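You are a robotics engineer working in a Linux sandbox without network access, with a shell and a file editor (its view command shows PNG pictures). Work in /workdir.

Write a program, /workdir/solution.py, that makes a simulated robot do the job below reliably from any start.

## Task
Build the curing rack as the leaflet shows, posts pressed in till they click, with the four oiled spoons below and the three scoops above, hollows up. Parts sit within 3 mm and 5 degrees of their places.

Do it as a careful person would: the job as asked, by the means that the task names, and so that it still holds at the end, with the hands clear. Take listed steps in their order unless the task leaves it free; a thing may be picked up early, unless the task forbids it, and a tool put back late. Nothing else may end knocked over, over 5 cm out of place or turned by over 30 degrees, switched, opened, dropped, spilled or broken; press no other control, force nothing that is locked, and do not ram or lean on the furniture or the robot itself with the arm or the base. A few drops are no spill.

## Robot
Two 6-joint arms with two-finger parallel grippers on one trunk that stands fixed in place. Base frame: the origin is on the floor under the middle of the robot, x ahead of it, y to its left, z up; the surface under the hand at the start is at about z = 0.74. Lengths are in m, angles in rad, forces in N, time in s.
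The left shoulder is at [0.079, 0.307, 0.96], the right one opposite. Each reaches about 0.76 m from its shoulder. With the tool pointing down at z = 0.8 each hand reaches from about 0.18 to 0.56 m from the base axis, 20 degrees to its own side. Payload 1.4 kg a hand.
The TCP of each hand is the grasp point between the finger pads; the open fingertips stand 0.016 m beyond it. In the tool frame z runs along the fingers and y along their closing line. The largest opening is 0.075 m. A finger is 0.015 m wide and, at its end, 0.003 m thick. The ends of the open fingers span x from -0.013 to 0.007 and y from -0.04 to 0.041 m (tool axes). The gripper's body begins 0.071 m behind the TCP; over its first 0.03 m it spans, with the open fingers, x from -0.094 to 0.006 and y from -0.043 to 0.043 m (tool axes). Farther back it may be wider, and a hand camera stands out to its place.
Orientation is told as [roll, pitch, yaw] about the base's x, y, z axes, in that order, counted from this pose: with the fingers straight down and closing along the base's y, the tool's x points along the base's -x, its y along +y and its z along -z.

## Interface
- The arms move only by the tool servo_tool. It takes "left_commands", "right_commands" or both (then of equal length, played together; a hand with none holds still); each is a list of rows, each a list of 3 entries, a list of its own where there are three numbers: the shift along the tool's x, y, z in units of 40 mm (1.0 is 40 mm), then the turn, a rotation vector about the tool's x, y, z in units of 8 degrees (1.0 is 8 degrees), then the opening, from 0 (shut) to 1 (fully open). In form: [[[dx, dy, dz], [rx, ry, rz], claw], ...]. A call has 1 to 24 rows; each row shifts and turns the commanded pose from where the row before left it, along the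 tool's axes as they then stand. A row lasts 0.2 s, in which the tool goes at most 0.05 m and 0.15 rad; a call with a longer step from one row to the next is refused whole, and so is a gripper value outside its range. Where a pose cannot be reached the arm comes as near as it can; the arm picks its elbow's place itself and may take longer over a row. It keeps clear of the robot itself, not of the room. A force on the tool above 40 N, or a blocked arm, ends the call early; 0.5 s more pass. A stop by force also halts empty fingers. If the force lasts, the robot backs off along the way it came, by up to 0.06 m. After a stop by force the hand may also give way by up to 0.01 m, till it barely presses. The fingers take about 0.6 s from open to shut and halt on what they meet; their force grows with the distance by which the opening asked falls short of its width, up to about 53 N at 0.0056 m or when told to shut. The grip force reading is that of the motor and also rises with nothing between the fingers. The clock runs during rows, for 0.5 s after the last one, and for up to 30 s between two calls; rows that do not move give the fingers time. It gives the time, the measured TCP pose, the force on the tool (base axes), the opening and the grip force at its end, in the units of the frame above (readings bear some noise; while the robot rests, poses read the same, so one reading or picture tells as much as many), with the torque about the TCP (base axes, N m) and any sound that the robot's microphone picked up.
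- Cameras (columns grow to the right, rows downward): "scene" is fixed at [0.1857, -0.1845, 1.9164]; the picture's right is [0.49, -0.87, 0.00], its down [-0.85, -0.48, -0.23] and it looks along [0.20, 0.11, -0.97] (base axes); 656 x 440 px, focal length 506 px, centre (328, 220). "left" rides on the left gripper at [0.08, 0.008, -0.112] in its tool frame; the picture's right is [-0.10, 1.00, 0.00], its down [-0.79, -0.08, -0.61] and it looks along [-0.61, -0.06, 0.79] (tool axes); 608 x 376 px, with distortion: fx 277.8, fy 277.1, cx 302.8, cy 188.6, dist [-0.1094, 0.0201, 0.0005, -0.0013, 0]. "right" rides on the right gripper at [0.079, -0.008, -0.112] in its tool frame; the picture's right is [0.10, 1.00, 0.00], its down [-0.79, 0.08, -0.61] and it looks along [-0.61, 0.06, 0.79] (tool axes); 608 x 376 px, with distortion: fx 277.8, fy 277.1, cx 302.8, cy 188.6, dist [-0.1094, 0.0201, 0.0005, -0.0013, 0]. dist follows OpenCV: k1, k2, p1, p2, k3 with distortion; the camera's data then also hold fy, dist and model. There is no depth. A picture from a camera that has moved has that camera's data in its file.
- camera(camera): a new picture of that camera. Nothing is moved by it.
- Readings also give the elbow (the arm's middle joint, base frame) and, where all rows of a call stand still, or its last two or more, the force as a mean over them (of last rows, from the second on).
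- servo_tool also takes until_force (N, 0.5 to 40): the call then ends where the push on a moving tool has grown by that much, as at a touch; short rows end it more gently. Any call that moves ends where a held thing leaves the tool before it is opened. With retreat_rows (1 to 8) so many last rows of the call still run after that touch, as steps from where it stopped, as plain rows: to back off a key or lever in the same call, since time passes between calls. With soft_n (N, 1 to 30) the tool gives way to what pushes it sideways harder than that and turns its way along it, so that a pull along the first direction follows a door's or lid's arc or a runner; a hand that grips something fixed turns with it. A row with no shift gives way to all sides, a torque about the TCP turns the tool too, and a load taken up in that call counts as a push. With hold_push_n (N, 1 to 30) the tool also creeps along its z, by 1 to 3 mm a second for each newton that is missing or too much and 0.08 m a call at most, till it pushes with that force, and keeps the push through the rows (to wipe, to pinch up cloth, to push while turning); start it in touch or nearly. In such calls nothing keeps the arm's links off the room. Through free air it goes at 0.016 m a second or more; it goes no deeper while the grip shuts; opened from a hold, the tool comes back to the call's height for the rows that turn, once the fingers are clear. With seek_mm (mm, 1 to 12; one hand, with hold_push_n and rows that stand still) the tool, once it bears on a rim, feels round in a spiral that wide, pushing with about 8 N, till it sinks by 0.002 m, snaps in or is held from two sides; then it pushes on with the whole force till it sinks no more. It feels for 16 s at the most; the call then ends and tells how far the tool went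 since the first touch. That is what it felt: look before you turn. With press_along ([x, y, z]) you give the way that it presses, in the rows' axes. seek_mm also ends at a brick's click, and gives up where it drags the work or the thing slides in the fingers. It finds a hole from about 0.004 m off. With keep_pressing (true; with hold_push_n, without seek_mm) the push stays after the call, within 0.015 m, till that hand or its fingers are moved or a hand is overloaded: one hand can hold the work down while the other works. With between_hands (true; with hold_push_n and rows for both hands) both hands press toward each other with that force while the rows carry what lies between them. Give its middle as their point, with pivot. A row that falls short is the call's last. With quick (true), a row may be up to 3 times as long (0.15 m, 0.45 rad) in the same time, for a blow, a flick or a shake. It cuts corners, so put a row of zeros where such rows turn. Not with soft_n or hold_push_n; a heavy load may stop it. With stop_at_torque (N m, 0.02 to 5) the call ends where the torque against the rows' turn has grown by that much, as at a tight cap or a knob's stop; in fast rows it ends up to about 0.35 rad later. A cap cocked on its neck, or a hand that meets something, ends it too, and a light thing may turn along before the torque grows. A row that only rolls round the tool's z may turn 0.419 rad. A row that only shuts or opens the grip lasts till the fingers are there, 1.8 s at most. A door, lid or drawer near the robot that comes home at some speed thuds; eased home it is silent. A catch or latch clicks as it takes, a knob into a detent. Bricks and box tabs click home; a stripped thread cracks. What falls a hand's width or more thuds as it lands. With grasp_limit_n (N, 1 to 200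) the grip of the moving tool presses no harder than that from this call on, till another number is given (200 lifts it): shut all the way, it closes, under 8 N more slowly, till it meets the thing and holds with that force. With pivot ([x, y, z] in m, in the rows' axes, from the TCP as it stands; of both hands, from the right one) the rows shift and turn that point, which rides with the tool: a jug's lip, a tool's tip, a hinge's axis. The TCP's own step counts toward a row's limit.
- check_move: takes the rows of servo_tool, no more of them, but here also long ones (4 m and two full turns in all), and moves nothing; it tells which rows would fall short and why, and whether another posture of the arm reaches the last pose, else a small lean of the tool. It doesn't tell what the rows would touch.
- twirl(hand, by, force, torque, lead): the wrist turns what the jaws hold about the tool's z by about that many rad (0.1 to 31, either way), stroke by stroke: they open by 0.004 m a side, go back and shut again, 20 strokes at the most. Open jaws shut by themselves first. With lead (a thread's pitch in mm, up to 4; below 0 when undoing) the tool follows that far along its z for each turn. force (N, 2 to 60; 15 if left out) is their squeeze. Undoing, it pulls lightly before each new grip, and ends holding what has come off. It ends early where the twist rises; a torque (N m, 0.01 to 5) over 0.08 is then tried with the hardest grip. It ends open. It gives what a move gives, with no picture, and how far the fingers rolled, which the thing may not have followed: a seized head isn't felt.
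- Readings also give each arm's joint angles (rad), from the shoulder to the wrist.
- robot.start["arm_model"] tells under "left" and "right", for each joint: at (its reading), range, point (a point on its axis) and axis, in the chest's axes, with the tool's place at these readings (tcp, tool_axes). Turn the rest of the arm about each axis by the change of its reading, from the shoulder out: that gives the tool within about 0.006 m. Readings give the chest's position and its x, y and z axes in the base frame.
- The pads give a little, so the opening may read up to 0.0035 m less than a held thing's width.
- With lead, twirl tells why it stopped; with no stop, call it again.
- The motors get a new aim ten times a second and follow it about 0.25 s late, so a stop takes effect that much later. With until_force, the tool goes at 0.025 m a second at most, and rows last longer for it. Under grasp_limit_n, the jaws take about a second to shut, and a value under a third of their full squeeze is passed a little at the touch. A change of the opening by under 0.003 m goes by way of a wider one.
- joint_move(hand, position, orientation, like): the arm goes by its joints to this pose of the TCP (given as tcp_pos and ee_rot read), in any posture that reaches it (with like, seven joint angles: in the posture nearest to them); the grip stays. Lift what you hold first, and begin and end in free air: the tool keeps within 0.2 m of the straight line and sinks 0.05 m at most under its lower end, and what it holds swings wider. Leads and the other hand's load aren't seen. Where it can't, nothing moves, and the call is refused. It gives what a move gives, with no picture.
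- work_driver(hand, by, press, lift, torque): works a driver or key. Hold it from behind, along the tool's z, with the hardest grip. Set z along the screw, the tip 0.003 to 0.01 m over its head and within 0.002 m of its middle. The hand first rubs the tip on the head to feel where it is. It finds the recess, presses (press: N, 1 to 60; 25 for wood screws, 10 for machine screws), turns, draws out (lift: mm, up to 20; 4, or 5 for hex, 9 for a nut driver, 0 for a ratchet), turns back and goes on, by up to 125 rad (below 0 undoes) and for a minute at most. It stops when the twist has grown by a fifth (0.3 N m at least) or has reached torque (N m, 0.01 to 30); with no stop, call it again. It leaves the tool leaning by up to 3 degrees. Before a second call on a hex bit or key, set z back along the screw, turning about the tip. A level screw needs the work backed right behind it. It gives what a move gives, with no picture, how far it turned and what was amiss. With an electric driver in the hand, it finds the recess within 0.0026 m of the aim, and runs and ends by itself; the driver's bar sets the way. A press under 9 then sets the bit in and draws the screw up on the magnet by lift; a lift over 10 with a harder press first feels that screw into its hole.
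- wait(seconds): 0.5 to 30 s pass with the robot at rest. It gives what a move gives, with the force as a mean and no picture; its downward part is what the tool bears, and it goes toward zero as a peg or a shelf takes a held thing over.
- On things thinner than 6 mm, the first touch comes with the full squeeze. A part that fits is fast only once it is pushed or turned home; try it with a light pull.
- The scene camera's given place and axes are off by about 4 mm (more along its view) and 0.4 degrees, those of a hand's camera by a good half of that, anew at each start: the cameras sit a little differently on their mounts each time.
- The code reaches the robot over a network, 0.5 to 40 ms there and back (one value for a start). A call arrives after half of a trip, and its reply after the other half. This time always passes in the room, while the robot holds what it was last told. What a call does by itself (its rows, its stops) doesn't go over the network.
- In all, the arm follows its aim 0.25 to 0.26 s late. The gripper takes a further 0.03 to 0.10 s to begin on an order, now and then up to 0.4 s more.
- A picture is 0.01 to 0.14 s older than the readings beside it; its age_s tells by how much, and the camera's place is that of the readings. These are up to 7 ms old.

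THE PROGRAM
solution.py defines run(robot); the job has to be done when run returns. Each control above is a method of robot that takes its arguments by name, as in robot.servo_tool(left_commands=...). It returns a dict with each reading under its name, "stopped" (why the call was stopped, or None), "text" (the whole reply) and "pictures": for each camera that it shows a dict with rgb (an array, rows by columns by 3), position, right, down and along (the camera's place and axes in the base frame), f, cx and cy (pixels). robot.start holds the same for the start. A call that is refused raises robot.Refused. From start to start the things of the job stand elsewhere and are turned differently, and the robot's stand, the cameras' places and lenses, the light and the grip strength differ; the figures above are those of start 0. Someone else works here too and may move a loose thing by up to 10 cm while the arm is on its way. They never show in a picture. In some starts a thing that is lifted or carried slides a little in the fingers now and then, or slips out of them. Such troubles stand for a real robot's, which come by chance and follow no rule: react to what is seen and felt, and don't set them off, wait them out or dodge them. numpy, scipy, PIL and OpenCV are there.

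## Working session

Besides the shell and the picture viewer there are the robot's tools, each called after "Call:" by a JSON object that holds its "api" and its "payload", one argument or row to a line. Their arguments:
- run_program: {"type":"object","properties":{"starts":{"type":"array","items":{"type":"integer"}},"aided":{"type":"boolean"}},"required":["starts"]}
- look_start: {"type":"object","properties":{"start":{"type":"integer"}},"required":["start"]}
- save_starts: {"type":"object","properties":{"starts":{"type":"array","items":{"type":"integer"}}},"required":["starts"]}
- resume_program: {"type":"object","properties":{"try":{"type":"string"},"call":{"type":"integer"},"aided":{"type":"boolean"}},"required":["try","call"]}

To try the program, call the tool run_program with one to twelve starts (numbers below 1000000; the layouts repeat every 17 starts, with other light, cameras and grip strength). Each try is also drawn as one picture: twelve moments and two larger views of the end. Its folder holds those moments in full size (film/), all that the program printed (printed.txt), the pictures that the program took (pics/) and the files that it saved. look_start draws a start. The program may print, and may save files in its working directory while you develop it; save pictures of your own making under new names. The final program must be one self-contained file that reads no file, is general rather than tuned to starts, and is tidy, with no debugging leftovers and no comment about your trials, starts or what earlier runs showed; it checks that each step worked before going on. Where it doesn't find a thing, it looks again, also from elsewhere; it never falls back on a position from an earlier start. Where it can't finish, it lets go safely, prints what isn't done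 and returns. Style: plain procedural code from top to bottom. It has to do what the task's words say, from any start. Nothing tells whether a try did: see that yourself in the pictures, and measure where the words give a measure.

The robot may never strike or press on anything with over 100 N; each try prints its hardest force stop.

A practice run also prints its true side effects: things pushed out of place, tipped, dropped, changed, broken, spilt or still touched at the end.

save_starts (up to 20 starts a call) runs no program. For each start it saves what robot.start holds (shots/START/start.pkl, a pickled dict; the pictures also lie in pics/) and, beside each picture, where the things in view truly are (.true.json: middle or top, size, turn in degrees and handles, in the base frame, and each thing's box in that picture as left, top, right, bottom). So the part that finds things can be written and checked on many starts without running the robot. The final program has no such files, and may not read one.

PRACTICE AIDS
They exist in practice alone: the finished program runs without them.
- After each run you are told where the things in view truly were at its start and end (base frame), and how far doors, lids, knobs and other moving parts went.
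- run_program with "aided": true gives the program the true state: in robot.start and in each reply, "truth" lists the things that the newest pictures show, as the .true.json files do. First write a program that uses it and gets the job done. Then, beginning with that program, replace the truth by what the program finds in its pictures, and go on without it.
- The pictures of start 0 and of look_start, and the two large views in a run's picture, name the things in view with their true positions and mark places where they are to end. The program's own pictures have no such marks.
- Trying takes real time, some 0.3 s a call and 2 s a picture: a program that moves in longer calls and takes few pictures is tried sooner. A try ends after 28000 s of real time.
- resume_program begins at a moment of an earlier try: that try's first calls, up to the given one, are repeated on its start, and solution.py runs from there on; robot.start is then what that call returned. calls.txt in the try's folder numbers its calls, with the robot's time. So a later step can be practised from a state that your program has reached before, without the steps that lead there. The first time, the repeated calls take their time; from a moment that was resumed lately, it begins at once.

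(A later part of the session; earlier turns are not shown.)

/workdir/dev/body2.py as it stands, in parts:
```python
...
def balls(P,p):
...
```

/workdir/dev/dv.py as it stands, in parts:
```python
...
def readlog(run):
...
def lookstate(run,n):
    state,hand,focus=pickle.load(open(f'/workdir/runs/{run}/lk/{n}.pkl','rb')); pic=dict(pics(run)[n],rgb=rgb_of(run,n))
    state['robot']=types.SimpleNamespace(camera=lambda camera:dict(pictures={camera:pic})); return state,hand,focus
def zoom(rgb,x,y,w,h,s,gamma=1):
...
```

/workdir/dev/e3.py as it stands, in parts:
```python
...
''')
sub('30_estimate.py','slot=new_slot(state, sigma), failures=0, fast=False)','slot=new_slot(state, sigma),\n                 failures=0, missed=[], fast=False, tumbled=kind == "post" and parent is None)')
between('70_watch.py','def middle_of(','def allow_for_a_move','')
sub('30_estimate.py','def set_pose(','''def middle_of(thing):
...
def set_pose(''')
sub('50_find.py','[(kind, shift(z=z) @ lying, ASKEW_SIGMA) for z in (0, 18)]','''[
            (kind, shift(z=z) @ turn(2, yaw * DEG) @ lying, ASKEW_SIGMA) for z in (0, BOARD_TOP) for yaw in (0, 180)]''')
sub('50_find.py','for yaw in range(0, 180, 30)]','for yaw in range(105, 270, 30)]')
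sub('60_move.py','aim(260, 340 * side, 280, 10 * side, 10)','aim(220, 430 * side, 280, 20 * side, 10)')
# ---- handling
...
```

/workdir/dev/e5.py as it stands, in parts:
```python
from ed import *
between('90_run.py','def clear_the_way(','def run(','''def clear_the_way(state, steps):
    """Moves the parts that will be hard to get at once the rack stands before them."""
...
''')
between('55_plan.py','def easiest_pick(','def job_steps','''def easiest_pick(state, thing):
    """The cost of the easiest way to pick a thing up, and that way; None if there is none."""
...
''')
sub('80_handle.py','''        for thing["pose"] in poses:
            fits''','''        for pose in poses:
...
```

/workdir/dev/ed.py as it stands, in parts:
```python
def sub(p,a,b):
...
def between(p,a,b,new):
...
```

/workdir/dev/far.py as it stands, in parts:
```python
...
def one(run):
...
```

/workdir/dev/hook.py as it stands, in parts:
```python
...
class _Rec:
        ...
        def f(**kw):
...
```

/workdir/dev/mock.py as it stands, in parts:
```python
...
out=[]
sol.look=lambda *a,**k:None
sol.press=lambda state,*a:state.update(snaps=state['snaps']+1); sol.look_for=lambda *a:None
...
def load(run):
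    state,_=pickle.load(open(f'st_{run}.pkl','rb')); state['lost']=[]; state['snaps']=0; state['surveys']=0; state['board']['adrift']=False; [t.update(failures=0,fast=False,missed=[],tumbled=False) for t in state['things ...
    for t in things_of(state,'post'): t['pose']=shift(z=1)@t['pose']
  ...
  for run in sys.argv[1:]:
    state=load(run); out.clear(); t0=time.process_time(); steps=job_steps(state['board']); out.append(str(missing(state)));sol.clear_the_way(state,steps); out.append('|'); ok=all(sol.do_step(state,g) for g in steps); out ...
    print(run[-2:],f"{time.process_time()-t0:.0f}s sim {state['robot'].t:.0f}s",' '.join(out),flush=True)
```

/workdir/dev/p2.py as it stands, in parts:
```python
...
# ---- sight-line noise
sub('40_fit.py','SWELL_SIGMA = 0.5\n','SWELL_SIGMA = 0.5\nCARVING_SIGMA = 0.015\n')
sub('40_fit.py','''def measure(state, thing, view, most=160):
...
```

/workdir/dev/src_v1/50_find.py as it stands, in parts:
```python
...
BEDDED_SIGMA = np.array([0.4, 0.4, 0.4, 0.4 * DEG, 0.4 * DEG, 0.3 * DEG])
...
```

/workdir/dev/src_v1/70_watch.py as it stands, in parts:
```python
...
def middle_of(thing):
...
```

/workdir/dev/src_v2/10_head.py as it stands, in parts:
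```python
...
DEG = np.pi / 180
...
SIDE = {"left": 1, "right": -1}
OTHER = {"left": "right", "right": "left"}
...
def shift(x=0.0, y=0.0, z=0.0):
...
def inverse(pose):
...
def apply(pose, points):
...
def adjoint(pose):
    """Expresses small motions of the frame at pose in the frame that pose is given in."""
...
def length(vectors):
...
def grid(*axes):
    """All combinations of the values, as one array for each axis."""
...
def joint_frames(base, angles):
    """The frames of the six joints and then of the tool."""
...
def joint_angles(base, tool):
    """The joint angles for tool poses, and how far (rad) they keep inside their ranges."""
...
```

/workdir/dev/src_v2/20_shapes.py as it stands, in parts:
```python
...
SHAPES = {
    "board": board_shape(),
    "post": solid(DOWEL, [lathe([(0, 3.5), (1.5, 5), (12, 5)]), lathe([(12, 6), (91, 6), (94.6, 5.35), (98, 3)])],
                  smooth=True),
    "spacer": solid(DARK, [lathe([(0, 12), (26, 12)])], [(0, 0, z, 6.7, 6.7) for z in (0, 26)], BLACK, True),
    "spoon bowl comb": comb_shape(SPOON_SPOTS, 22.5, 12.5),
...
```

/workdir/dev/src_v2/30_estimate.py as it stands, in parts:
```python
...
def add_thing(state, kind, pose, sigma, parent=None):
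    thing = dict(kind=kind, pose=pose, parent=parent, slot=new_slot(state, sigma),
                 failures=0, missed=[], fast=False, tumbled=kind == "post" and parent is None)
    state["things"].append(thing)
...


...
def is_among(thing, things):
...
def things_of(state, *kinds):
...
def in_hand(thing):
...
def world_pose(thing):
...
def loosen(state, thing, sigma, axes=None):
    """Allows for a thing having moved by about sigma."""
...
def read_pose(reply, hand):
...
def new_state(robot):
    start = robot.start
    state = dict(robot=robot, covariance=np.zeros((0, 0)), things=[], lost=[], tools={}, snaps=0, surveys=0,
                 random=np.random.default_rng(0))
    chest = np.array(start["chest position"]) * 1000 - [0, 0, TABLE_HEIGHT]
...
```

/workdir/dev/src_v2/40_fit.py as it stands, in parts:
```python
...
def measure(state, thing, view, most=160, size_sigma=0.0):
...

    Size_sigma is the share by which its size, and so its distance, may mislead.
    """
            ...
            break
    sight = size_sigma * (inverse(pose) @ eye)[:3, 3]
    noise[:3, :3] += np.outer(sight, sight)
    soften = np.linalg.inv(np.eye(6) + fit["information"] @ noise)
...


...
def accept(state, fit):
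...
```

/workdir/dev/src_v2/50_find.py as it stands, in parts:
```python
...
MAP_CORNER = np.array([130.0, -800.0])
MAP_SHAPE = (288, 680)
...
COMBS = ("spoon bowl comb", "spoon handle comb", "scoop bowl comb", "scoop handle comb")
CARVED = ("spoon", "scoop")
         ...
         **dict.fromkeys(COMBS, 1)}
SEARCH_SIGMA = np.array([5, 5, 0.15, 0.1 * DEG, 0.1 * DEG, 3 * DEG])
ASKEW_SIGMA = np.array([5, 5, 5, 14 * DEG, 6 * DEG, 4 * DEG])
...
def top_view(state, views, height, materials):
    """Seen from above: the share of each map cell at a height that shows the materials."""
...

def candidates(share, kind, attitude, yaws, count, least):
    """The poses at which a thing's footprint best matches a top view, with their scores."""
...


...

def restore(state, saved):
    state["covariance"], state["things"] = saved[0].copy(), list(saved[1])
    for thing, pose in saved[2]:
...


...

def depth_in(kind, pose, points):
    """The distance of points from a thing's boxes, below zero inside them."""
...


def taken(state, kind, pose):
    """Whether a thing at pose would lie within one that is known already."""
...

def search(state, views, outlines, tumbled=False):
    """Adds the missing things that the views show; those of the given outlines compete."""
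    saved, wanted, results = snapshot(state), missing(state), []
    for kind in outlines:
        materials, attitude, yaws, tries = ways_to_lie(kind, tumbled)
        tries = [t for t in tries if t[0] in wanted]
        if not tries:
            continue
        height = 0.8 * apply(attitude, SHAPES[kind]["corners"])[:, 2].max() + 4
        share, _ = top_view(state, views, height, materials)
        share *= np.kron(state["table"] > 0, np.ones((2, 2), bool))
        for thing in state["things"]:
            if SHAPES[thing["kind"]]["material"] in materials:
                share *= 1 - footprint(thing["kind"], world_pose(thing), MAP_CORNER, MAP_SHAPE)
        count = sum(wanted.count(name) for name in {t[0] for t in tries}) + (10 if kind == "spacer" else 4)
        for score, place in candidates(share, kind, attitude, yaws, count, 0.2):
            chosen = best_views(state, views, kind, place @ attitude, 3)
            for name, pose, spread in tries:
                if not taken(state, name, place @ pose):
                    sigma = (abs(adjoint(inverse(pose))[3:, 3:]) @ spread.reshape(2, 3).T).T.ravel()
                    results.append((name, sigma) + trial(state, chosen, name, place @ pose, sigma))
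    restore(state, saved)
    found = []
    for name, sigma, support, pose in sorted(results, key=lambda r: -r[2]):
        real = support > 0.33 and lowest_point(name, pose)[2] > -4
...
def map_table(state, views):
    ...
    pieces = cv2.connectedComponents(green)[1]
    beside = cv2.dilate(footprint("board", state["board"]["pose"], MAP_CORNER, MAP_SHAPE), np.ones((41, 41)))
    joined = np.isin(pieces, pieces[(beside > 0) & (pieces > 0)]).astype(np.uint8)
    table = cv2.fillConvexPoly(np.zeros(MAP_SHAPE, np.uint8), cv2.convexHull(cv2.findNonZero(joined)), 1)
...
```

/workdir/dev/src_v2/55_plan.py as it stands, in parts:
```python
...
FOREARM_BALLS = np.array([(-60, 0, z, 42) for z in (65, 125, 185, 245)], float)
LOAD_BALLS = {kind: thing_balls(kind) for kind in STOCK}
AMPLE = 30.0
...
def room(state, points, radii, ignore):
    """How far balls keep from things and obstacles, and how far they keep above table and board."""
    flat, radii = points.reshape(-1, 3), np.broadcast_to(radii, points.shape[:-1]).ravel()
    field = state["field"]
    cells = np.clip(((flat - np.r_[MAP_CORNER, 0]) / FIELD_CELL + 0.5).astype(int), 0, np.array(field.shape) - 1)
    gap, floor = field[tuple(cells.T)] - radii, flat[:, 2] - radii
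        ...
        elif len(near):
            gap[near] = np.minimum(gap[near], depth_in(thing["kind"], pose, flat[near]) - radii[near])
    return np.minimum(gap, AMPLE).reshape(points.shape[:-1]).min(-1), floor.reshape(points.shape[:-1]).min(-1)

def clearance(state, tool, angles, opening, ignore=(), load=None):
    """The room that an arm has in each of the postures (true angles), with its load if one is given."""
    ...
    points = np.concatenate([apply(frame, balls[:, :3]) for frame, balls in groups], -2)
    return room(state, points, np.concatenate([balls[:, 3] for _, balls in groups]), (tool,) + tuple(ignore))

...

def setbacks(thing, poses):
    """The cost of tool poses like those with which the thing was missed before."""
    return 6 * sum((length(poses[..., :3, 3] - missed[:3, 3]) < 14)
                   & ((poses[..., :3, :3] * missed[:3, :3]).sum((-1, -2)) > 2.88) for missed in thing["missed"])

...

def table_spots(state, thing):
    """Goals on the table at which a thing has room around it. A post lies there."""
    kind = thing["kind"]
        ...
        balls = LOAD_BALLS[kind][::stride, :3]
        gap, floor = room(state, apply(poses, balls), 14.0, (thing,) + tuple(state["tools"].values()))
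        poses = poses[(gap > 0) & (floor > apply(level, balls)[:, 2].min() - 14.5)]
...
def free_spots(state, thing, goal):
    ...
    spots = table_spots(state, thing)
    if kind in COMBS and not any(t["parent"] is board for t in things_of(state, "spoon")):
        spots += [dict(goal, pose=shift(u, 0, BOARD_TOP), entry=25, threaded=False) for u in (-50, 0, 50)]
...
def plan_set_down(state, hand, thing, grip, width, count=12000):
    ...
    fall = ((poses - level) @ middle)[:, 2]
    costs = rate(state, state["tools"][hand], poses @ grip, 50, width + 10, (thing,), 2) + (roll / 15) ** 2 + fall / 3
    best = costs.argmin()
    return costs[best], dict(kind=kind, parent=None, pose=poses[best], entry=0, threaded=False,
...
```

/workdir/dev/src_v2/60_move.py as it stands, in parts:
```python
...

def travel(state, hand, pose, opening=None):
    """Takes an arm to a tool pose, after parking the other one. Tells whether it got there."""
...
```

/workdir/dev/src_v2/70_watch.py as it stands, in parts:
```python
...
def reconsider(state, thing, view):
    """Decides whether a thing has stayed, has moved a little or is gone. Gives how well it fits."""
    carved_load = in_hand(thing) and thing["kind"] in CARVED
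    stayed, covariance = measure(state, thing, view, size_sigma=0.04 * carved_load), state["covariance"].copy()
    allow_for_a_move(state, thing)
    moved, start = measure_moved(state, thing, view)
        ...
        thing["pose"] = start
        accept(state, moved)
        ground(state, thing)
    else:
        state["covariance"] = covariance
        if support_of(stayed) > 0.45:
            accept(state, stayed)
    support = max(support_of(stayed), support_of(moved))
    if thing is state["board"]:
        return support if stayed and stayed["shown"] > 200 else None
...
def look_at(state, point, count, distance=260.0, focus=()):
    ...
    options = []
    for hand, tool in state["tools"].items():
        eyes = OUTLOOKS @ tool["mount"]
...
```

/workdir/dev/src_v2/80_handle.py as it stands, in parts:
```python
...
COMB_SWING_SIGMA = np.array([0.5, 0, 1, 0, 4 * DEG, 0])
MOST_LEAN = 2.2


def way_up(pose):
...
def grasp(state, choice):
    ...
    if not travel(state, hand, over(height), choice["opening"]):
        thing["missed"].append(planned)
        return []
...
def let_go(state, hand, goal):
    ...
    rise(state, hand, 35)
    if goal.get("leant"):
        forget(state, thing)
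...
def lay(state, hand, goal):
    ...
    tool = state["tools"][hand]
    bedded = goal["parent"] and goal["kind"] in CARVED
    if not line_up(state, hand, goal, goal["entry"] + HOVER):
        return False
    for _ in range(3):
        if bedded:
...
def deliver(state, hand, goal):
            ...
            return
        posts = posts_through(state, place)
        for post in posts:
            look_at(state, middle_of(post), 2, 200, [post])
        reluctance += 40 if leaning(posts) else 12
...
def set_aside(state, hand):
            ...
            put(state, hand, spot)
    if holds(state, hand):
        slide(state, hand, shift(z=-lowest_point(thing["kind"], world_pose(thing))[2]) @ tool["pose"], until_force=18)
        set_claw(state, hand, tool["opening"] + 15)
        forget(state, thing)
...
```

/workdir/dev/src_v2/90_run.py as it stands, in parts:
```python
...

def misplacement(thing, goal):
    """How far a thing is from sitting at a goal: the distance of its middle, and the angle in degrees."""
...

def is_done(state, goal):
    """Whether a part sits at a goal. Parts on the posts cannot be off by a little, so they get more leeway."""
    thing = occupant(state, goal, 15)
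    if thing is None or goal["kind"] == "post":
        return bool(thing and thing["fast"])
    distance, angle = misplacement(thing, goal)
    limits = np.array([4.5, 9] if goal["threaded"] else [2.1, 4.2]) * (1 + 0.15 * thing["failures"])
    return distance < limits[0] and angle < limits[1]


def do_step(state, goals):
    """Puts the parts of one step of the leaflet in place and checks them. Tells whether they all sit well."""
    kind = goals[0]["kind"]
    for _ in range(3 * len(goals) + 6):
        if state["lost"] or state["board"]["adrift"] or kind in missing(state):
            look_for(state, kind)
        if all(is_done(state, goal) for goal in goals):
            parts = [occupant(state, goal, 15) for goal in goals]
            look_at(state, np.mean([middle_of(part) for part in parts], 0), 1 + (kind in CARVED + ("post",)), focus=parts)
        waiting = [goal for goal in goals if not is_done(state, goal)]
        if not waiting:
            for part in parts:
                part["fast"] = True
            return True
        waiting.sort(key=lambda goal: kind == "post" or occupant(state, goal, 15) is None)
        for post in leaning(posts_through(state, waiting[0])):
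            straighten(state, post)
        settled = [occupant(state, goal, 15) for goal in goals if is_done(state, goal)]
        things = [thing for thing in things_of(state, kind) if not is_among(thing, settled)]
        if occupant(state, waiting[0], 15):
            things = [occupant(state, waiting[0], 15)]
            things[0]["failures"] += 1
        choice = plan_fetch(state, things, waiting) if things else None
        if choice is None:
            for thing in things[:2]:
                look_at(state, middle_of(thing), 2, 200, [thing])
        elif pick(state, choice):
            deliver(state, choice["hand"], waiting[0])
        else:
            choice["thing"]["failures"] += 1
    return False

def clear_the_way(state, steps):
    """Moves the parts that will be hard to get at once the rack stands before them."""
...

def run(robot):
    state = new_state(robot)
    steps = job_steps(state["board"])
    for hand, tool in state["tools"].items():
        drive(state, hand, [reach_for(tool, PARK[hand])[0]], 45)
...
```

```bash
cd /workdir/dev; cat > e10.py <<'EOF'
from ed import *
# 1 extrusion and finished rack
sub('55_plan.py','''    """How far balls keep from things and obstacles, and how far they keep above table and board."""''',
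'''    """How far balls keep from things and obstacles, and how far they keep above table and board.

    The hands come from above, so what overhangs also bars the space beneath it.
    """''')
sub('55_plan.py','''            gap[near] = np.minimum(gap[near], depth_in(thing["kind"], pose, flat[near]) - radii[near])''',
'''            raised = np.maximum(flat[near], [-np.inf, -np.inf, 0 if in_hand(thing) else corners[:, 2].min()])
            gap[near] = np.minimum(gap[near], depth_in(thing["kind"], pose, raised) - radii[near])''')
# 2 stand
sub('55_plan.py','''LOAD_BALLS = {''','''GUARD_BALLS = np.array([(-84, 48, -66, 31), (-84, -48, -66, 31), (-5, 52, -57, 28), (-5, -52, -57, 28),
                        (0, 40, 10, 23), (0, -40, 10, 23), (85, 0, -127, 34), (-44, 0, -179, 56)], float)
TRUNK_BOXES = np.array([((-300, -427, -300), (152, 427, 117)), ((-300, -345, 0), (105, 345, 260))], float)
LOAD_BALLS = {''')
sub('55_plan.py','''def clearance(state''','''def room_from_trunk(tool, angles):
    """How far a hand is from where the robot stops it to keep it clear of its own trunk."""
    poses = joint_frames(tool["base"], angles - tool["errors"][:6])[-1]
    return (box_distance(TRUNK_BOXES, apply(poses, GUARD_BALLS[:, :3])) - GUARD_BALLS[:, 3]).min(-1) - 6


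def clearance(state''')
sub('55_plan.py','''    return room(state, points, np.concatenate([balls[:, 3] for _, balls in groups]), (tool,) + tuple(ignore))''',
'''    gap, floor = room(state, points, np.concatenate([balls[:, 3] for _, balls in groups]), (tool,) + tuple(ignore))
    return np.minimum(gap, room_from_trunk(tool, angles)), floor''')
between('50_find.py','def depth_in(','def taken(','''def box_distance(boxes, points):
    """The distance of points from the nearest of some boxes, below zero inside one."""
    beyond = np.maximum(boxes[:, 0] - points[..., None, :], points[..., None, :] - boxes[:, 1])
    return (length(np.maximum(beyond, 0)) + np.minimum(beyond.max(-1), 0)).min(-1)


def depth_in(kind, pose, points):
    """The distance of points from a thing, below zero inside it."""
    local = apply(inverse(pose), points)
    if kind in ("post", "spacer"):
        local[..., 0], local[..., 1] = length(local[..., :2]), 0
    return box_distance(SHAPES[kind]["boxes"], local)


''')
sub('55_plan.py','''def table_spots(state, thing):
    """Goals on the table at which a thing has room around it. A post lies there."""''','''def with_rack(state, count=None):
    """The state as it will be once the first so many steps of the leaflet are done."""
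    return dict(state, things=state["things"] + sum(job_steps(state["board"])[:count], []))


def table_spots(state, thing):
    """Goals on the table at which a thing has room around it, also once the rack stands. A post lies there."""''')
sub('55_plan.py','''room(state, apply(poses, balls), 14.0,''','''room(with_rack(state), apply(poses, balls), 14.0,''')
sub('55_plan.py','''    costs = rate(state, state["tools"][hand], poses @ grip, 50, width + 10, (thing,), 2) + (roll / 15) ** 2 + fall / 3
''','''    costs = rate(with_rack(state), state["tools"][hand], poses @ grip, 50, width + 10, (thing,), 2)
    costs += (roll / 15) ** 2 + fall / 3
''')
# missed list
sub('55_plan.py','''def setbacks(thing, poses):
    """The cost of tool poses like those with which the thing was missed before."""''','''def setbacks(state, poses):
    """The cost of tool poses like those with which a thing was missed before."""''')
sub('55_plan.py','for missed in thing["missed"])','for missed in state["missed"])')
sub('55_plan.py','setbacks(thing, poses)','setbacks(state, poses)')
sub('80_handle.py','thing["missed"].append','state["missed"].append')
sub('30_estimate.py','failures=0, missed=[], fast=False,','failures=0, fast=False, seen=False, doubtful=False,')
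sub('30_estimate.py','''lost=[], tools={}, snaps=0, surveys=0,
                 random''','''lost=[], missed=[], tools={},
                 snaps=0, surveys=0, random''')
# back off, park
between('60_move.py','def travel(','    tight =','''def back_off(state, hand):
    """Takes an arm that is hemmed in a little way to where it has more room."""
    tool = state["tools"][hand]
    offsets = np.array(grid((-20, 0, 20), (-20, 0, 20), (0, 20)))
    poses = shift(*offsets[..., None] * [0.25, 0.5, 0.75, 1]) @ tool["pose"]
    angles, slack = reach_for(tool, poses)
    rooms = margins(state, tool, angles)
    slide(state, hand, poses[(rooms.min(1) + rooms[:, -1] - 100 * (slack[:, -1] < 0.03)).argmax(), -1], 8)


def park(state, hand):
    """Takes an arm out of the other one's way, unless it is already. Tells whether it is."""
    return any(length(state["tools"][hand]["pose"][:3, 3] - PARK[hand][:3, 3]) < 40 or travel(state, hand, PARK[hand])
               for _ in range(3))


def travel(state, hand, pose, opening=None):
    """Takes an arm to a tool pose, after parking the other one. Tells whether it got there."""
    tool = state["tools"][hand]
    if pose is not PARK[hand] and not park(state, OTHER[hand]):
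        return False
    for _ in range(3):
        if not ways_out(state, tool, tool["pose"]):
            back_off(state, hand)
    if opening is not None:
        tool["claw"] = min(opening / 75, 1)
    route = plan_route(state, tool, pose)
    if route is None:
        return False
''')
sub('60_move.py','''    if holds(state, hand):
        look(state, hand, [tool["held"]])
    return False''','''    back_off(state, hand)
    if holds(state, hand):
        look(state, hand, [tool["held"]])
    return False''')
# 3 comb alias
sub('70_watch.py','''        accept(state, moved)
        ground(state, thing)
''','''        accept(state, moved)
        ground(state, thing)
        if thing["kind"] in COMBS and thing["parent"] is None and length(moved["twist"][:3]) > 5:
            forget(state, thing)
            return 0
''')
sub('70_watch.py','''    """Decides whether a thing has stayed, has moved a little or is gone. Gives how well it fits."""''',
'''    """Decides whether a thing has stayed, has moved a little or is gone. Gives how well it fits.

    The notches of a comb look all alike from close by, so one that has moved is looked for anew.
    """''')
sub('80_handle.py','''    if goal.get("leant"):''','''    if goal.get("leant") or thing["doubtful"] and not goal["parent"]:''')
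sub('80_handle.py','''        posts = posts_through(state, place)
        for post in posts:''','''        posts = posts_through(state, place)
        thing["doubtful"] = thing["kind"] in COMBS
        for post in posts:''')
sub('55_plan.py','''    if kind in COMBS and not any(''','''    if kind in COMBS and not thing["doubtful"] and not any(''')
# 5 carved
sub('40_fit.py','''    sight = size_sigma * (inverse(pose) @ eye)[:3, 3]
    noise[:3, :3] += np.outer(sight, sight)''','''    sight = (inverse(pose) @ eye)[:3, 3]
    if thing["kind"] in CARVED and length(sight) < 200:
        size_sigma = max(size_sigma, 0.018)
    noise[:3, :3] += np.outer(sight, sight) * size_sigma ** 2''')
sub('40_fit.py','''    Size_sigma is the share by which its size, and so its distance, may mislead.''',
'''    Size_sigma is the share by which its size, and so its distance, may mislead. That of a carved thing does.''')
EOF
python e10.py; cd ..; ./build.sh; sed -n 1,80p dev/far.py; cat dev/ov.py
```

```text
# far check views of seated carved parts: independent fit of each view against truth (along the length)
from dv import *
import re
from multiprocessing import Pool
def one(run):
    L=[r.get('truth',[]) for n,kw,r in readlog(run)]; R=[]
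    for l in open(f'/workdir/runs/{run}/trace.txt'):
        m=re.match(r'\[(\d+) \d+s\] +look \w+ tool \[[^\]]*\] (scoop|spoon) \[[^\]]*\] \2 \[',l)
        if not m: continue
        n=int(m[1]); state,hand,focus=lookstate(run,n); before=[t['pose'][:2,3].copy() for t in focus]; v=look(state,hand,focus)
        bb=[t for TT in L[:n+1] for t in TT if t['name']=='drip board'][-1]; B=true_pose(bb)[1]
        if B[1,0]>0: B=B@turn(2,np.pi)
        B=B@turn(2,np.clip(yaw_of(state['board']['pose'])-yaw_of(B),-.5,.5)*DEG*0)
        for t,b0 in zip(focus,before):
            if not is_among(t,state['things']): continue
            tr=[apply(inverse(B),(np.array(x['centre'])*1000-[0,0,740])[None])[0] for TT in L[n-3:n+4] for x in TT if x['name']=='oiled '+t['kind']]
            tr=[p for p in tr if length(p[:2]-t['pose'][:2,3])<12]
            if not tr: continue
            kept=t['pose'][1,3]; sv=snapshot(state); loosen(state,t,np.array([4,.5,.2,1*DEG,.3*DEG,1*DEG])); f=measure(state,t,v)
            if f:
                accept(state,f); eye=inverse(world_pose(t))@world_pose(state['tools'][hand]['camera']); e=eye[:3,3]
                R.append((run[-2:],n,t['kind'],t['pose'][0,3],tr[0][1],b0[1],kept,t['pose'][1,3],f['support'],f['shown'],np.sqrt(state['covariance'][t['slot'],t['slot']][0,0]),unit(e)[0],length(e)))
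            restore(state,sv)
    return R
if __name__=='__main__':
    R=sum(Pool(4).map(one,sys.argv[1:]),[]); pickle.dump(R,open('far.pkl','wb'))
    for k in CARVED:
        A=np.array([r[3:] for r in R if r[2]==k]); print(k,len(A),'support pct',np.percentile(A[:,5],[0,5,25,50,75]))
        for nm,c in(('before',2),('kept',3),('free',4)): e=A[:,c]-A[:,1]; print(' ',nm,'mean %.2f sd %.2f max %.1f'%(e.mean(),e.std(),abs(e).max()))
        e=A[:,4]-A[:,1]
        for lo,hi in((-1,-.4),(-.4,-.15),(-.15,.15),(.15,1)):
            s=(A[:,8]>lo)&(A[:,8]<=hi); print('  eye x',lo,hi,s.sum(),'mean %.2f sd %.2f'%(e[s].mean(),e[s].std()) if s.any() else '')
import sys,re,os
F=os.environ.get('F')
for run in sys.argv[1:]:
    out=[]
    for l in open(f'/workdir/runs/{run}/trace.txt'):
        m=re.match(r'\[(\d+) (\d+)s\] (.*)',l)
        if not m: continue
        n,t,s=m.groups(); s=s.strip(); w=s.split()
        if w[0]=='PLAN': out.append(f"| {n} "+(s if w[1]=='NONE' else ''.join(x[:3] for x in s[5:s.index('[')].split())+(':l' if ' left ' in s else ':r')+re.search(r'tilt (\d+)',s)[1]+('s'+re.search(r'skew (\d+)',s)[1]+'b'*(float(re.search(r' w (\S+)',s)[1])>45)).replace('s0','',1 if 'skew 0' in s and 'w 25.0' in s or 'skew 0' in s and float(re.search(r' w (\S+)',s)[1])<45 else 0)))
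        elif w[0] in('pick','line_up','engage','lay','thread','plug') and w[1]=='False': out.append('!'+w[0])
        elif w[0]=='travel' and 'False' in s: out.append('!travel')
        elif w[0]=='straighten': out.append('STRAIGHTEN')
        elif w[0]=='put': out.append('!put' if w[1]=='False' else 'T'*('table' in s)+re.sub(r'\s+',' ',s[s.index('off')+4:]).replace('[ ','[').replace(' fast','F').replace('. ',' '))
        elif w[0]=='feel' and F: out.append('f'+w[1])
        elif w[0]=='FORGET': out.append(f'FORGET@{n}:'+w[1])
        elif w[0]=='IDENTIFY': out.append('ID'+w[1]+s[s.index('->'):].replace("'",''))
        elif w[0]=='STOPPED': out.append(f'STOP@{n}')
        elif w[0]=='HEARD': out.append(w[1].strip("[]',")[:5])
        elif w[0]=='set_aside': out.append('ASIDE')
        elif w[0]=='SURVEY': out.append(s)
        elif w[0]=='STEP': out.append(f'({t}s)' if 'True' in s else 'FAILED')
    print('==',run,' '.join(out))
```

```bash
cd /workdir/dev; cat > e11.py <<'EOF'
from ed import *
between('50_find.py','def search(','    restore(state, saved)\n    found = []','''def search(state, views, outlines, tumbled=False):
    """Adds the missing things that the views show; those of the given outlines compete."""
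    saved, wanted, results = snapshot(state), missing(state), []
    on_the_rack = [(kind, RACK_LEVELS[kind]) for kind in outlines if tumbled and kind in RACK_LEVELS]
    for kind, level in [(kind, 0) for kind in outlines] + on_the_rack:
        materials, attitude, yaws, tries = ways_to_lie(kind, tumbled)
        tries = [t for t in tries if t[0] in wanted]
        if not tries:
            continue
        height = level + 0.8 * apply(attitude, SHAPES[kind]["corners"])[:, 2].max() + 4
        share, _ = top_view(state, views, height, materials)
        share *= near_board(state) if level else np.kron(state["table"] > 0, np.ones((2, 2), bool))
        for thing in state["things"]:
            if SHAPES[thing["kind"]]["material"] in materials and not (level and middle_of(thing)[2] < level):
                share *= 1 - footprint(thing["kind"], world_pose(thing), MAP_CORNER, MAP_SHAPE)
        count = sum(wanted.count(name) for name in {t[0] for t in tries}) + (10 if kind == "spacer" else 4)
        for score, place in candidates(share, kind, attitude, yaws, count, 0.2):
            place = shift(z=level) @ place
            chosen = best_views(state, views, kind, place @ attitude, 3)
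            for name, pose, spread in tries:
                if not taken(state, name, place @ pose):
                    sigma = (abs(adjoint(inverse(pose))[3:, 3:]) @ spread.reshape(2, 3).T).T.ravel()
                    results.append((name, sigma) + trial(state, chosen, name, place @ pose, sigma))
''')
sub('50_find.py','''def candidates(''','''def near_board(state):
    """The cells of the map within 50 mm of the board."""
    return cv2.dilate(footprint("board", state["board"]["pose"], MAP_CORNER, MAP_SHAPE), np.ones((41, 41))) > 0


def candidates(''')
sub('50_find.py','''    beside = cv2.dilate(footprint("board", state["board"]["pose"], MAP_CORNER, MAP_SHAPE), np.ones((41, 41)))
    joined = np.isin(pieces, pieces[(beside > 0) & (pieces > 0)]).astype(np.uint8)''','''    joined = np.isin(pieces, pieces[near_board(state) & (pieces > 0)]).astype(np.uint8)''')
sub('50_find.py','SEARCH_SIGMA = ','RACK_LEVELS = {"spoon": 27, "scoop": 75}\nSEARCH_SIGMA = ')
sub('70_watch.py','''        accept(state, moved)
        ground(state, thing)
''','''        accept(state, moved)
        ground(state, thing)
        thing["seen"] = True
''')
sub('70_watch.py','''            accept(state, stayed)
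''','''            accept(state, stayed)
            thing["seen"] |= evidence_of(stayed) > 40
''')
between('90_run.py','def is_done(','def run(','''def is_done(state, goal):
    """Whether a part sits at a goal. Parts on the posts cannot be off by a little, so they get more leeway."""
    thing = occupant(state, goal, 15)
    if thing is None or goal["kind"] == "post":
        return bool(thing and thing["fast"])
    distance, angle = misplacement(thing, goal)
    limits = np.array([4.5, 9] if goal["threaded"] else [1.9, 3.6]) * (1 + 0.12 * min(thing["failures"], 4))
    return distance < limits[0] and angle < limits[1]


def inspect(state, parts):
    """Looks at parts on the rack from afar. A spoon or scoop that doesn't show where it should is lost."""
    carved = [part for part in parts if part["kind"] in CARVED]
    for part in carved:
        part.update(fast=False, seen=False)
        loosen(state, part, BEDDED_SIGMA)
    middle = np.mean([middle_of(part) for part in parts], 0)
    look_at(state, middle, 2 if carved or parts[0]["kind"] == "post" else 1, focus=parts)
    for part in carved:
        if is_among(part, state["things"]) and not part["seen"]:
            look_at(state, middle_of(part), 2, 220, [part])
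        if is_among(part, state["things"]) and not part["seen"]:
            forget(state, part)


def do_step(state, goals):
    """Puts the parts of one step of the leaflet in place and checks them. Tells whether they all sit well."""
    kind = goals[0]["kind"]
    for _ in range(3 * len(goals) + 8):
        if state["lost"] or state["board"]["adrift"] or kind in missing(state):
            look_for(state, kind)
        parts = [part for part in (occupant(state, goal, 15) for goal in goals) if part]
        done = sum(is_done(state, goal) for goal in goals)
        if done == len(goals) or kind in CARVED and done < len(parts):
            inspect(state, parts)
        waiting = [goal for goal in goals if not is_done(state, goal)]
        if not waiting:
            for goal in goals:
                occupant(state, goal, 15)["fast"] = True
            return True
        if not all(is_among(part, state["things"]) for part in parts):
            continue
        waiting.sort(key=lambda goal: kind == "post" or occupant(state, goal, 15) is None)
        for post in leaning(posts_through(state, waiting[0])):
            straighten(state, post)
        settled = [occupant(state, goal, 15) for goal in goals if is_done(state, goal)]
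        things = [thing for thing in things_of(state, kind) if not is_among(thing, settled)]
        if occupant(state, waiting[0], 15):
            things = [occupant(state, waiting[0], 15)]
            things[0]["failures"] += 1
        choice = plan_fetch(state, things, waiting) if things else None
        if choice is None:
            for thing in things[:2]:
                look_at(state, middle_of(thing), 2, 200, [thing])
        elif pick(state, choice):
            deliver(state, choice["hand"], waiting[0])
        else:
            choice["thing"]["failures"] += 1
    return False


def urgent_pick(state, thing, step):
    """How to pick up a thing that the rack will stand over or before by a step of the leaflet; else None."""
    cost, choice = easiest_pick(state, thing)
    later, points = with_rack(state, step), apply(world_pose(thing), LOAD_BALLS[thing["kind"]][:, :3])
    covered = room(later, points, 0.0, state["things"])[0] < min(10, room(state, points, 0.0, state["things"])[0])
    return choice if covered or easiest_pick(later, thing)[0] > cost + 6 else None


def clear_the_way(state):
    """Moves the parts that will be hard to get at once the rack stands."""
    for step, goals in list(enumerate(job_steps(state["board"])))[1:]:
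        kind = goals[0]["kind"]
        for _ in range(5):
            if state["lost"] or kind in missing(state):
                look_for(state, kind)
            choice = next(filter(None, (urgent_pick(state, thing, step) for thing in things_of(state, kind))), None)
            if choice is None:
                break
            if pick(state, choice):
                set_aside(state, choice["hand"])


''')
sub('90_run.py','''    steps = job_steps(state["board"])
    for hand, tool''','''    for hand, tool''')
between('90_run.py','    clear_the_way(state, steps)',None,'''    clear_the_way(state)
    posts, bowl_comb, handle_comb, spoons, spacers, *upper_tier = job_steps(state["board"])
    steps = [posts, bowl_comb, handle_comb, spoons, spacers, spoons] + upper_tier  # spoons: checked before they are covered
    while steps and do_step(state, steps[0]):
        steps.pop(0)
    for hand in SIDE:
        park(state, hand)
    undone = dict.fromkeys(goals[0]["kind"] for goals in steps)
    print("These steps are not done: " + ", ".join(undone) + "." if undone else "The rack is built.")
''')
sub('90_run.py','def misplacement(','BEDDED_SIGMA = np.array([2.5, 0.8, 0.2, 1.5 * DEG, 0.3 * DEG, 1 * DEG])\n\n\ndef misplacement(')
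sub('80_handle.py','''    bedded = goal["parent"] and goal["kind"] in CARVED
''','''    bedded = goal["parent"] and goal["kind"] in CARVED
    if bedded:
        goal = dict(goal, pose=goal["pose"] @ shift(-END_ON_BIAS))
''')
sub('80_handle.py','MOST_LEAN = 2.2\n','MOST_LEAN = 2.2\nEND_ON_BIAS = 0.6  # a spoon or scoop lies so much farther along than the hand\'s camera makes it seem\n')
EOF
python e11.py; cd ..; ./build.sh; cd dev
python - <<'EOF'
s=open('mock.py').read()
s=s.replace("sol.look=lambda *a,**k:None","sol.look=lambda state,hand,focus=():[t.update(seen=True) for t in focus]")
s=s.replace("t.update(failures=0,fast=False,missed=[],tumbled=False)","t.update(failures=0,fast=False,seen=False,doubtful=False,tumbled=False)").replace("state['lost']=[];","state['lost']=[]; state['missed']=[];").replace("sol.clear_the_way(state,steps)","sol.clear_the_way(state)")
open('mock.py','w').write(s)
s=open('dv.py').read()
s=s.replace("state['robot']=types.SimpleNamespace(camera=lambda camera:dict(pictures={camera:pic})); return","state['robot']=types.SimpleNamespace(camera=lambda camera:dict(pictures={camera:pic})); upgrade(state); return")
s+='''
def upgrade(state):
    state.setdefault('missed',[])
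    for t in state['things']: t.setdefault('seen',False); t.setdefault('doubtful',False)
    return state
def ckstate(run,n=None):
    N=sorted(int(f.split('ck')[-1][:-4]) for f in glob.glob(f'/workdir/runs/{run}/ck*.pkl')); n=N[0] if n is None else max(k for k in N if k<=n)
    return upgrade(pickle.load(open(f'/workdir/runs/{run}/ck{n}.pkl','rb'))[0])
'''
open('dv.py','w').write(s)
EOF
cat > g1.py <<'EOF'
# trunk model against logged stops / barred replies and against all other poses reached
from dv import *
for run in sys.argv[1:]:
    state=ckstate(run); ok=[]
    for i,(n,kw,r) in enumerate(readlog(run)):
        if n!='servo_tool': continue
        h='left' if 'left_commands' in kw else 'right'; T=state['tools'][h]; a=joint_angles(T['base'],read_pose(r,h))[0]; g=room_from_trunk(T,a+T['errors'][:6])
        if 'out of reach' in r['text'].lower() or 'itself' in r['text'] or 'own' in str(r['stopped']): print(run,i,h,round(g,1),r['stopped'],[l for l in r['text'].split('\n') if 'reach' in l][:1])
        else: ok.append(g)
    print(run,'ok',np.sort(ok)[:12])
EOF
python g1.py 016_start77 016_start83 016_start79 016_start84 016_start81 016_start73 2>&1 | cut -c1-220 | head -50
```

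```text
016_start77 552 right -12.8 None ["right hand out of reach, approached as far as the arm can: row 2 (row 2: the arm would meet the robot's body; short by 0.008 m and 0.0 rad)"]
016_start77 563 left -20.3 None ["left hand out of reach, approached as far as the arm can: row 3 (row 3: the arm would meet the robot's body; short by 0.004 m and 0.0 rad)"]
016_start77 573 right -14.4 None ["right hand out of reach, approached as far as the arm can: row 2 (row 2: the arm would meet the robot's body; short by 0.005 m and 0.0 rad)"]
016_start77 574 right -14.5 None ["right hand out of reach, approached as far as the arm can: row 1 (row 1: the arm would meet the robot's body; short by 0.004 m and 0.0 rad)"]
016_start77 582 left -12.3 None ["left hand out of reach, approached as far as the arm can: row 3 (row 3: the arm would meet the robot's body; short by 0.003 m and 0.0 rad)"]
016_start77 706 right -6.6 None ["right hand out of reach, approached as far as the arm can: row 16 (row 16: the arm would meet the robot's body; short by 0.007 m and 0.0 rad)"]
016_start77 ok [-27.92 -27.83 -27.49 -26.05 -25.98 -25.15 -25.02 -23.51 -22.06 -21.96 -20.15 -20.06]
016_start83 788 left -32.1 None ["left hand out of reach, approached as far as the arm can: row 3 (row 3: the arm would meet the robot's body; short by 0.005 m and 0.017 rad)"]
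016_start83 790 left -33.1 None ["left hand out of reach, approached as far as the arm can: row 1 (row 1: the arm would meet the robot's body; short by 0.003 m and 0.0 rad)"]
016_start83 792 left -33.3 None ["left hand out of reach, approached as far as the arm can: row 1 (row 1: the arm would meet the robot's body; short by 0.012 m and 0.0 rad)"]
016_start83 793 left -32.6 None ["left hand out of reach, approached as far as the arm can: row 1 (row 1: the arm would meet the robot's body; short by 0.012 m and 0.0 rad)"]
016_start83 794 left -32.5 None ["left hand out of reach, approached as far as the arm can: row 1 (row 1: the arm would meet the robot's body; short by 0.011 m and 0.0 rad)"]
016_start83 795 right 75.8 None ['right hand out of reach, approached as far as the arm can: row 14 (row 14: the arm would meet the other arm; short by 0.014 m and 0.017 rad)']
016_start83 796 right 76.6 None ['right hand out of reach, approached as far as the arm can: row 2 (row 2: the arm would meet the other arm; short by 0.006 m and 0.087 rad)']
016_start83 800 right 79.1 None ['right hand out of reach, approached as far as the arm can: row 6 (row 6: the arm would meet the other arm; short by 0.015 m and 0.035 rad)']
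016_start83 ok [-33.1  -24.94 -17.57 -15.89 -15.41 -14.63 -14.1  -13.56 -12.18 -11.25  -9.82  -7.26]
016_start79 ok [-4.01 -4.01 -3.89 -3.81 -3.73 -3.66 -1.58  2.23  3.56  4.81  6.55  7.93]
016_start84 ok [-12.9  -12.4  -12.14 -12.13 -11.86 -11.77 -10.77  -9.36  -5.42  -3.11  -2.15  -0.11]
016_start81 ok [-21.57 -14.19 -13.21  -6.45  -6.33  -6.26  -6.16  -6.02  -5.95  -5.72  -5.27  -5.21]
016_start73 ok [25.73 26.36 27.01 27.43 27.47 28.11 28.23 33.61 33.95 34.49 35.49 40.16]
```

```bash
cd /workdir/dev; (python mock.py 006_start3{4,5,6,7,8} > o.txt 2>&1 &) ; python mock.py 006_start39 006_start4{0,1,2} > o1.txt 2>&1; sleep 45; cat o.txt o1.txt
```

```text
34 79s sim 701s [] | pos:r6 pos:r1 pos:r0 pos:r0 spo:r2 spo:r0 spo:r4 spo:l2 spo:l1 spo:l2 spa:l7s11 spa:l0 spa:r0 spa:r0 sco:r1 sco:r0 sco:l24s2b > sco:r2 sco:l2 sco:l6s17 OK
35 84s sim 738s [] | pos:r8 pos:r4 pos:r0 pos:r0 spo:r6 spo:r0 spo:l14 > spo:r3 spo:l1 spo:l1 spo:l1 spa:l0 spa:l0 spa:r0 spa:r0 sco:r1 sco:r0 sco:l24s4b > sco:r2 sco:l9s3b sco:l1 OK
36 91s sim 770s [] | pos:l12 pos:r8 pos:r0 pos:r0 spo:l1 spo:r2 spo:l14 > spo:r1 spo:l5 spo:l7 spo:l2 spa:l0 spa:l1 spa:r1 spa:l1 sco:r2 sco:r1 sco:l16 > sco:r2 sco:l8s6b sco:l1 OK
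37 64s sim 660s [] | pos:r4 pos:r2 pos:r0 pos:r0 spo:r1 spo:r0 spo:l3 spo:l0 spo:l1 spo:l1 spa:l0 spa:l0 spa:r0 spa:r0 sco:r1 sco:r0 sco:l1 sco:l2 sco:l1 OK
38 80s sim 782s [] | pos:r7 pos:r2 pos:r1 pos:r0 spo:r3 spo:r0 spo:l15 > spo:r1 spo:l2 spo:l1 spo:l1 spa:l1 spa:l0 spa:r1 spa:r0 sco:r3 sco:r0 sco:l14 > sco:r2 sco:l18 > sco:r2 sco:l16s10b OK
39 95s sim 775s [] | pos:l4 pos:l4 pos:r1 pos:r0 spo:l2 spo:l2 spo:l1 spo:l0 spo:l1 spo:l1 spa:l1 spa:l0 spa:l1 spa:l2 sco:r4 sco:r8s9 sco:l17 > sco:l19 > sco:l19 > sco:l3 sco:l3 sco:l2 OK
40 87s sim 761s [] | pos:r13 pos:r7 pos:r1 pos:r0 spo:l3 spo:r2 spo:l14 > spo:r1 spo:l1 spo:l1 spo:l1 spa:l1 spa:l0 spa:r1 spa:r0 sco:r3 sco:r1 sco:l24s0b > sco:r2 sco:l11s9b sco:l1 OK
41 75s sim 758s [] | pos:l2 pos:l2 pos:l4 pos:r3 spo:l0 spo:l1 spo:l15 > spo:l1 spo:l5 spo:l1 spo:l1 spa:l0 spa:l0 spa:l4 spa:r2 sco:r12 > sco:l0 sco:l0 sco:l15 > sco:l4 sco:l3 sco:l2 OK
42 101s sim 833s [] | pos:r11 pos:r6 pos:r1 pos:r0 spo:l3 spo:r1 spo:l14 > spo:r1 spo:l1 spo:l1 spo:l1 spa:l0 spa:l0 spa:r1 spa:l1 sco:r3 sco:r1 sco:l25s11b >L sco:r15 > sco:l24s1b > sco:r2 sco:l2 sco:l1 OK
```

```bash
cd /workdir/dev; (python mock.py 007_start4{3,4,5,6} > o.txt 2>&1 &) ; python mock.py 007_start4{7,8,9} 007_start50 > o1.txt 2>&1; sleep 25; cat o.txt o1.txt; for r in 68 73 74 75 76 77 78 79 80 81 83 84; do python ov.py 016_start$r | python -c "
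import sys,re
s=sys.stdin.read(); i=[m.start() for m in re.finditer(r'\| \d+ sco:',s)]; print(s[:16],s[i[0]:].strip() if i else '-')"; done
```

```text
43 85s sim 665s [] | pos:r3 pos:r1 pos:r0 pos:r0 spo:r7 spo:r0 spo:l1 spo:l1 spo:l1 spo:l1 spa:l0 spa:r4 spa:r1 spa:r0 sco:r1 sco:r15 sco:l3 sco:l3 sco:l1 OK
44 82s sim 698s [] | pos:l13 pos:r8 pos:r1 pos:r0 spo:l3 spo:r9s10 spo:l2 spo:l1 spo:l1 spo:l1 spa:l0 spa:l0 spa:r2 spa:r0 sco:r3 sco:r1 sco:l2 sco:l1 sco:l1 OK
45 92s sim 704s [] > | pos:r13 pos:r7 pos:r1 pos:r0 spo:l3 spo:r2 spo:l6 spo:l2 spo:l1 spo:l1 spa:l0 spa:l0 spa:r5s7 spa:r0 sco:r12 sco:r1 sco:l10s15 sco:l2 sco:l1 OK
46 83s sim 778s [] | pos:r12 pos:r4 pos:r1 pos:r0 spo:r6 spo:r1 spo:l5 spo:l2 spo:l1 spo:l2 spa:l2 spa:l0 spa:r2 spa:r0 sco:r5 sco:r1 sco:l21 > sco:r2 sco:l24s4b > sco:l18 > sco:r2 sco:l2 OK
47 81s sim 719s [] | pos:r11 pos:r4 pos:r1 pos:r0 spo:l6 spo:r2 spo:l3 spo:l1 spo:l2 spo:l4 spa:l1 spa:l0 spa:r1 spa:r0 sco:r4 sco:r1 sco:l25s8b > sco:l1 sco:l3 sco:l1 OK
48 95s sim 739s [] | pos:r8 pos:r4 pos:r0 pos:r0 spo:l4 spo:r0 spo:l15 > spo:r1 spo:l1 spo:l1 spo:l11s22 spa:l1 spa:l0 spa:r1 spa:l1 sco:r1 sco:r0 sco:l15s9b sco:l4 sco:l2 OK
49 54s sim 481s ['spacer'] | pos:l2 pos:l2 pos:r1 pos:r0 spo:l7 spo:r2 spo:l15 > spo:l1 spo:l1 spo:l1 spo:l1 spa:l1 spa:l1 spa:l1 NOT DONE
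50 98s sim 748s [] | pos:r6 pos:r3 pos:r1 pos:r0 spo:r2 spo:r0 spo:l5 spo:l1 spo:l1 spo:l1 spa:l1 spa:l0 spa:r0 spa:r0 sco:r1 sco:r0 sco:l24s3b > sco:r2 sco:l32s7b > sco:r3 sco:l7s6b OK
== 016_start68 S | 674 sco:l42s5 FORGET@698:scoop T[1 0.] ASIDE ID3-> [] | 708 sco:r20 [1.4 1.2] | 775 sco:l38 [1.2 1.7] | 806 sco:l43s15 [0.5 0 ] | 840 sco:r30 [0.8 0 ] (1480s)
== 016_start73 S | 683 sco:l37 T[1.4 0 ] | 708 sco:r30 [0.9 1.2] | 750 sco:l38 T[1.9 0 ] | 775 sco:r38 [1.3 1.1] | 843 sco:l35 T[2.2 0 ] | 870 sco:l0 [0.4 0.6] | 928 sco:l10 [0.7 0.7] (1584s)
== 016_start74 S | 674 sco:l41s3b T[6.2 7.1] | 699 sco:r20 [0.5 0.6] | 730 sco:l31s9b FORGET@754:scoop T[0.1 0 ] ASIDE ID3-> [] | 766 sco:l30 [0.2 1.3] | 800 sco:l20 [0.1 0.5] (1404s)
== 016_start75 S | 732 sco:l1 T[3.6 0.7] | 757 sco:l10 [1 0.7] | 795 sco:l23 [0.9 0.6] | 824 sco:l39 [3.6 0.5] | 868 sco:l30 [2 1.4] | 902 sco:l30 [0.9 1.4] (1556s)
== 016_start76 S | 723 sco:l38s5b T[4.1 3.5] | 750 sco:r10 [0.7 0.7] | 788 sco:l38s13b FORGET@816:scoop T[0.4 0 ] ASIDE ID3-> [] | 826 sco:r10 T[0.2 0.2] | 853 sco:l30 [1.1 1.6] | 881 sco:l10 [1.1 0.7] (1528s)
== 016_start77 S | 751 sco:l33 [0.7 0 ] | 782 sco:l34 [1.4 1.2] | 835 sco:r38 [1 0.] | 875 sco:l16 [1.4 2.4] | 915 sco:l20 [0.9 2.3] (1562s)
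== 016_start78 S | 700 sco:l20 [0.7 0.6] | 741 sco:l30 [0.4 0.8] | 773 sco:l30 [0.2 0.9] (1349s)
== 016_start79 S | 651 sco:l46s5 !pick | 667 sco:l35s6 !pick | 684 sco:l55s12 !pick | 688 sco:l27s21 [1.5 0.6] | 725 sco:l32 [0.4 0.9] | 754 sco:l10 [3.1 0.8] | 793 sco:l30 [0.2 1.4] (1355s)
== 016_start80 S | 799 sco:l9 T[0.6 0.8] | 824 sco:r20 [0.3 0.8] | 860 sco:l33 T[0.3 1.2] | 890 sco:r30 [3.9 1.3] | 940 sco:r30 [0.3 0 ] | 976 sco:l43s12b T[1 0.7] | 1002 sco:l30 [0.5 1.4] | 1062 sco:r38 [0.6 1 ] (1756s)
== 016_start81 S | 780 sco:l28s13b FORGET@796:scoop FORGET@796:scoop STOP@807 !line_up !lay !put FORGET@836:scoop T[6.5 0 ] ID9-> [] | 864 sco:r21 [0.3 0.6] | 903 sco:l26s2b [0.2 0 ] | 941 sco:l30 [1.5 0.7] | 1006 sco:l32 [0.6 2.6] (1703s)
== 016_start83 S | 707 sco:l35s9b STOP@717 FORGET@717:scoop !pick FORGET@720:scoop ID3-> [] | 726 sco:l44 !pick | 734 sco:l35s1b T[1.9 0 ] | 757 sco:l22s15b T[3 0.] | 791 sco:r30 !travel !travel !pick | 792 sco:l18s20 !travel !pick | 793 sco:r26s1b !travel !travel !pick | 795 sco:r14s8 !travel !travel !pick | 796 sco:r3s0b !travel !travel !pick | 796 sco:r5s3b !travel STOP@798 !travel !pick | 798 sco:r4s3b !travel !travel !pick | 800 sco:r18s1b !travel STOP@802 !travel !pick | 802 sco:r24s1b !travel !travel !pick | 802 sco:r21s3b !travel !travel !pick | 802 sco:r1s1b !travel STOP@804 !travel !pick FAILED !travel
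== 016_start84 S | 1360 sco:l21s15b T[0.6 0 ] | 1385 sco:r20 STOP@1392 !pick | 1394 sco:r45 !pick | 1402 sco:l45s5b !pick | 1417 sco:r20 FORGET@1425:scoop !pick ID3-> [] | 1437 sco:r20
```

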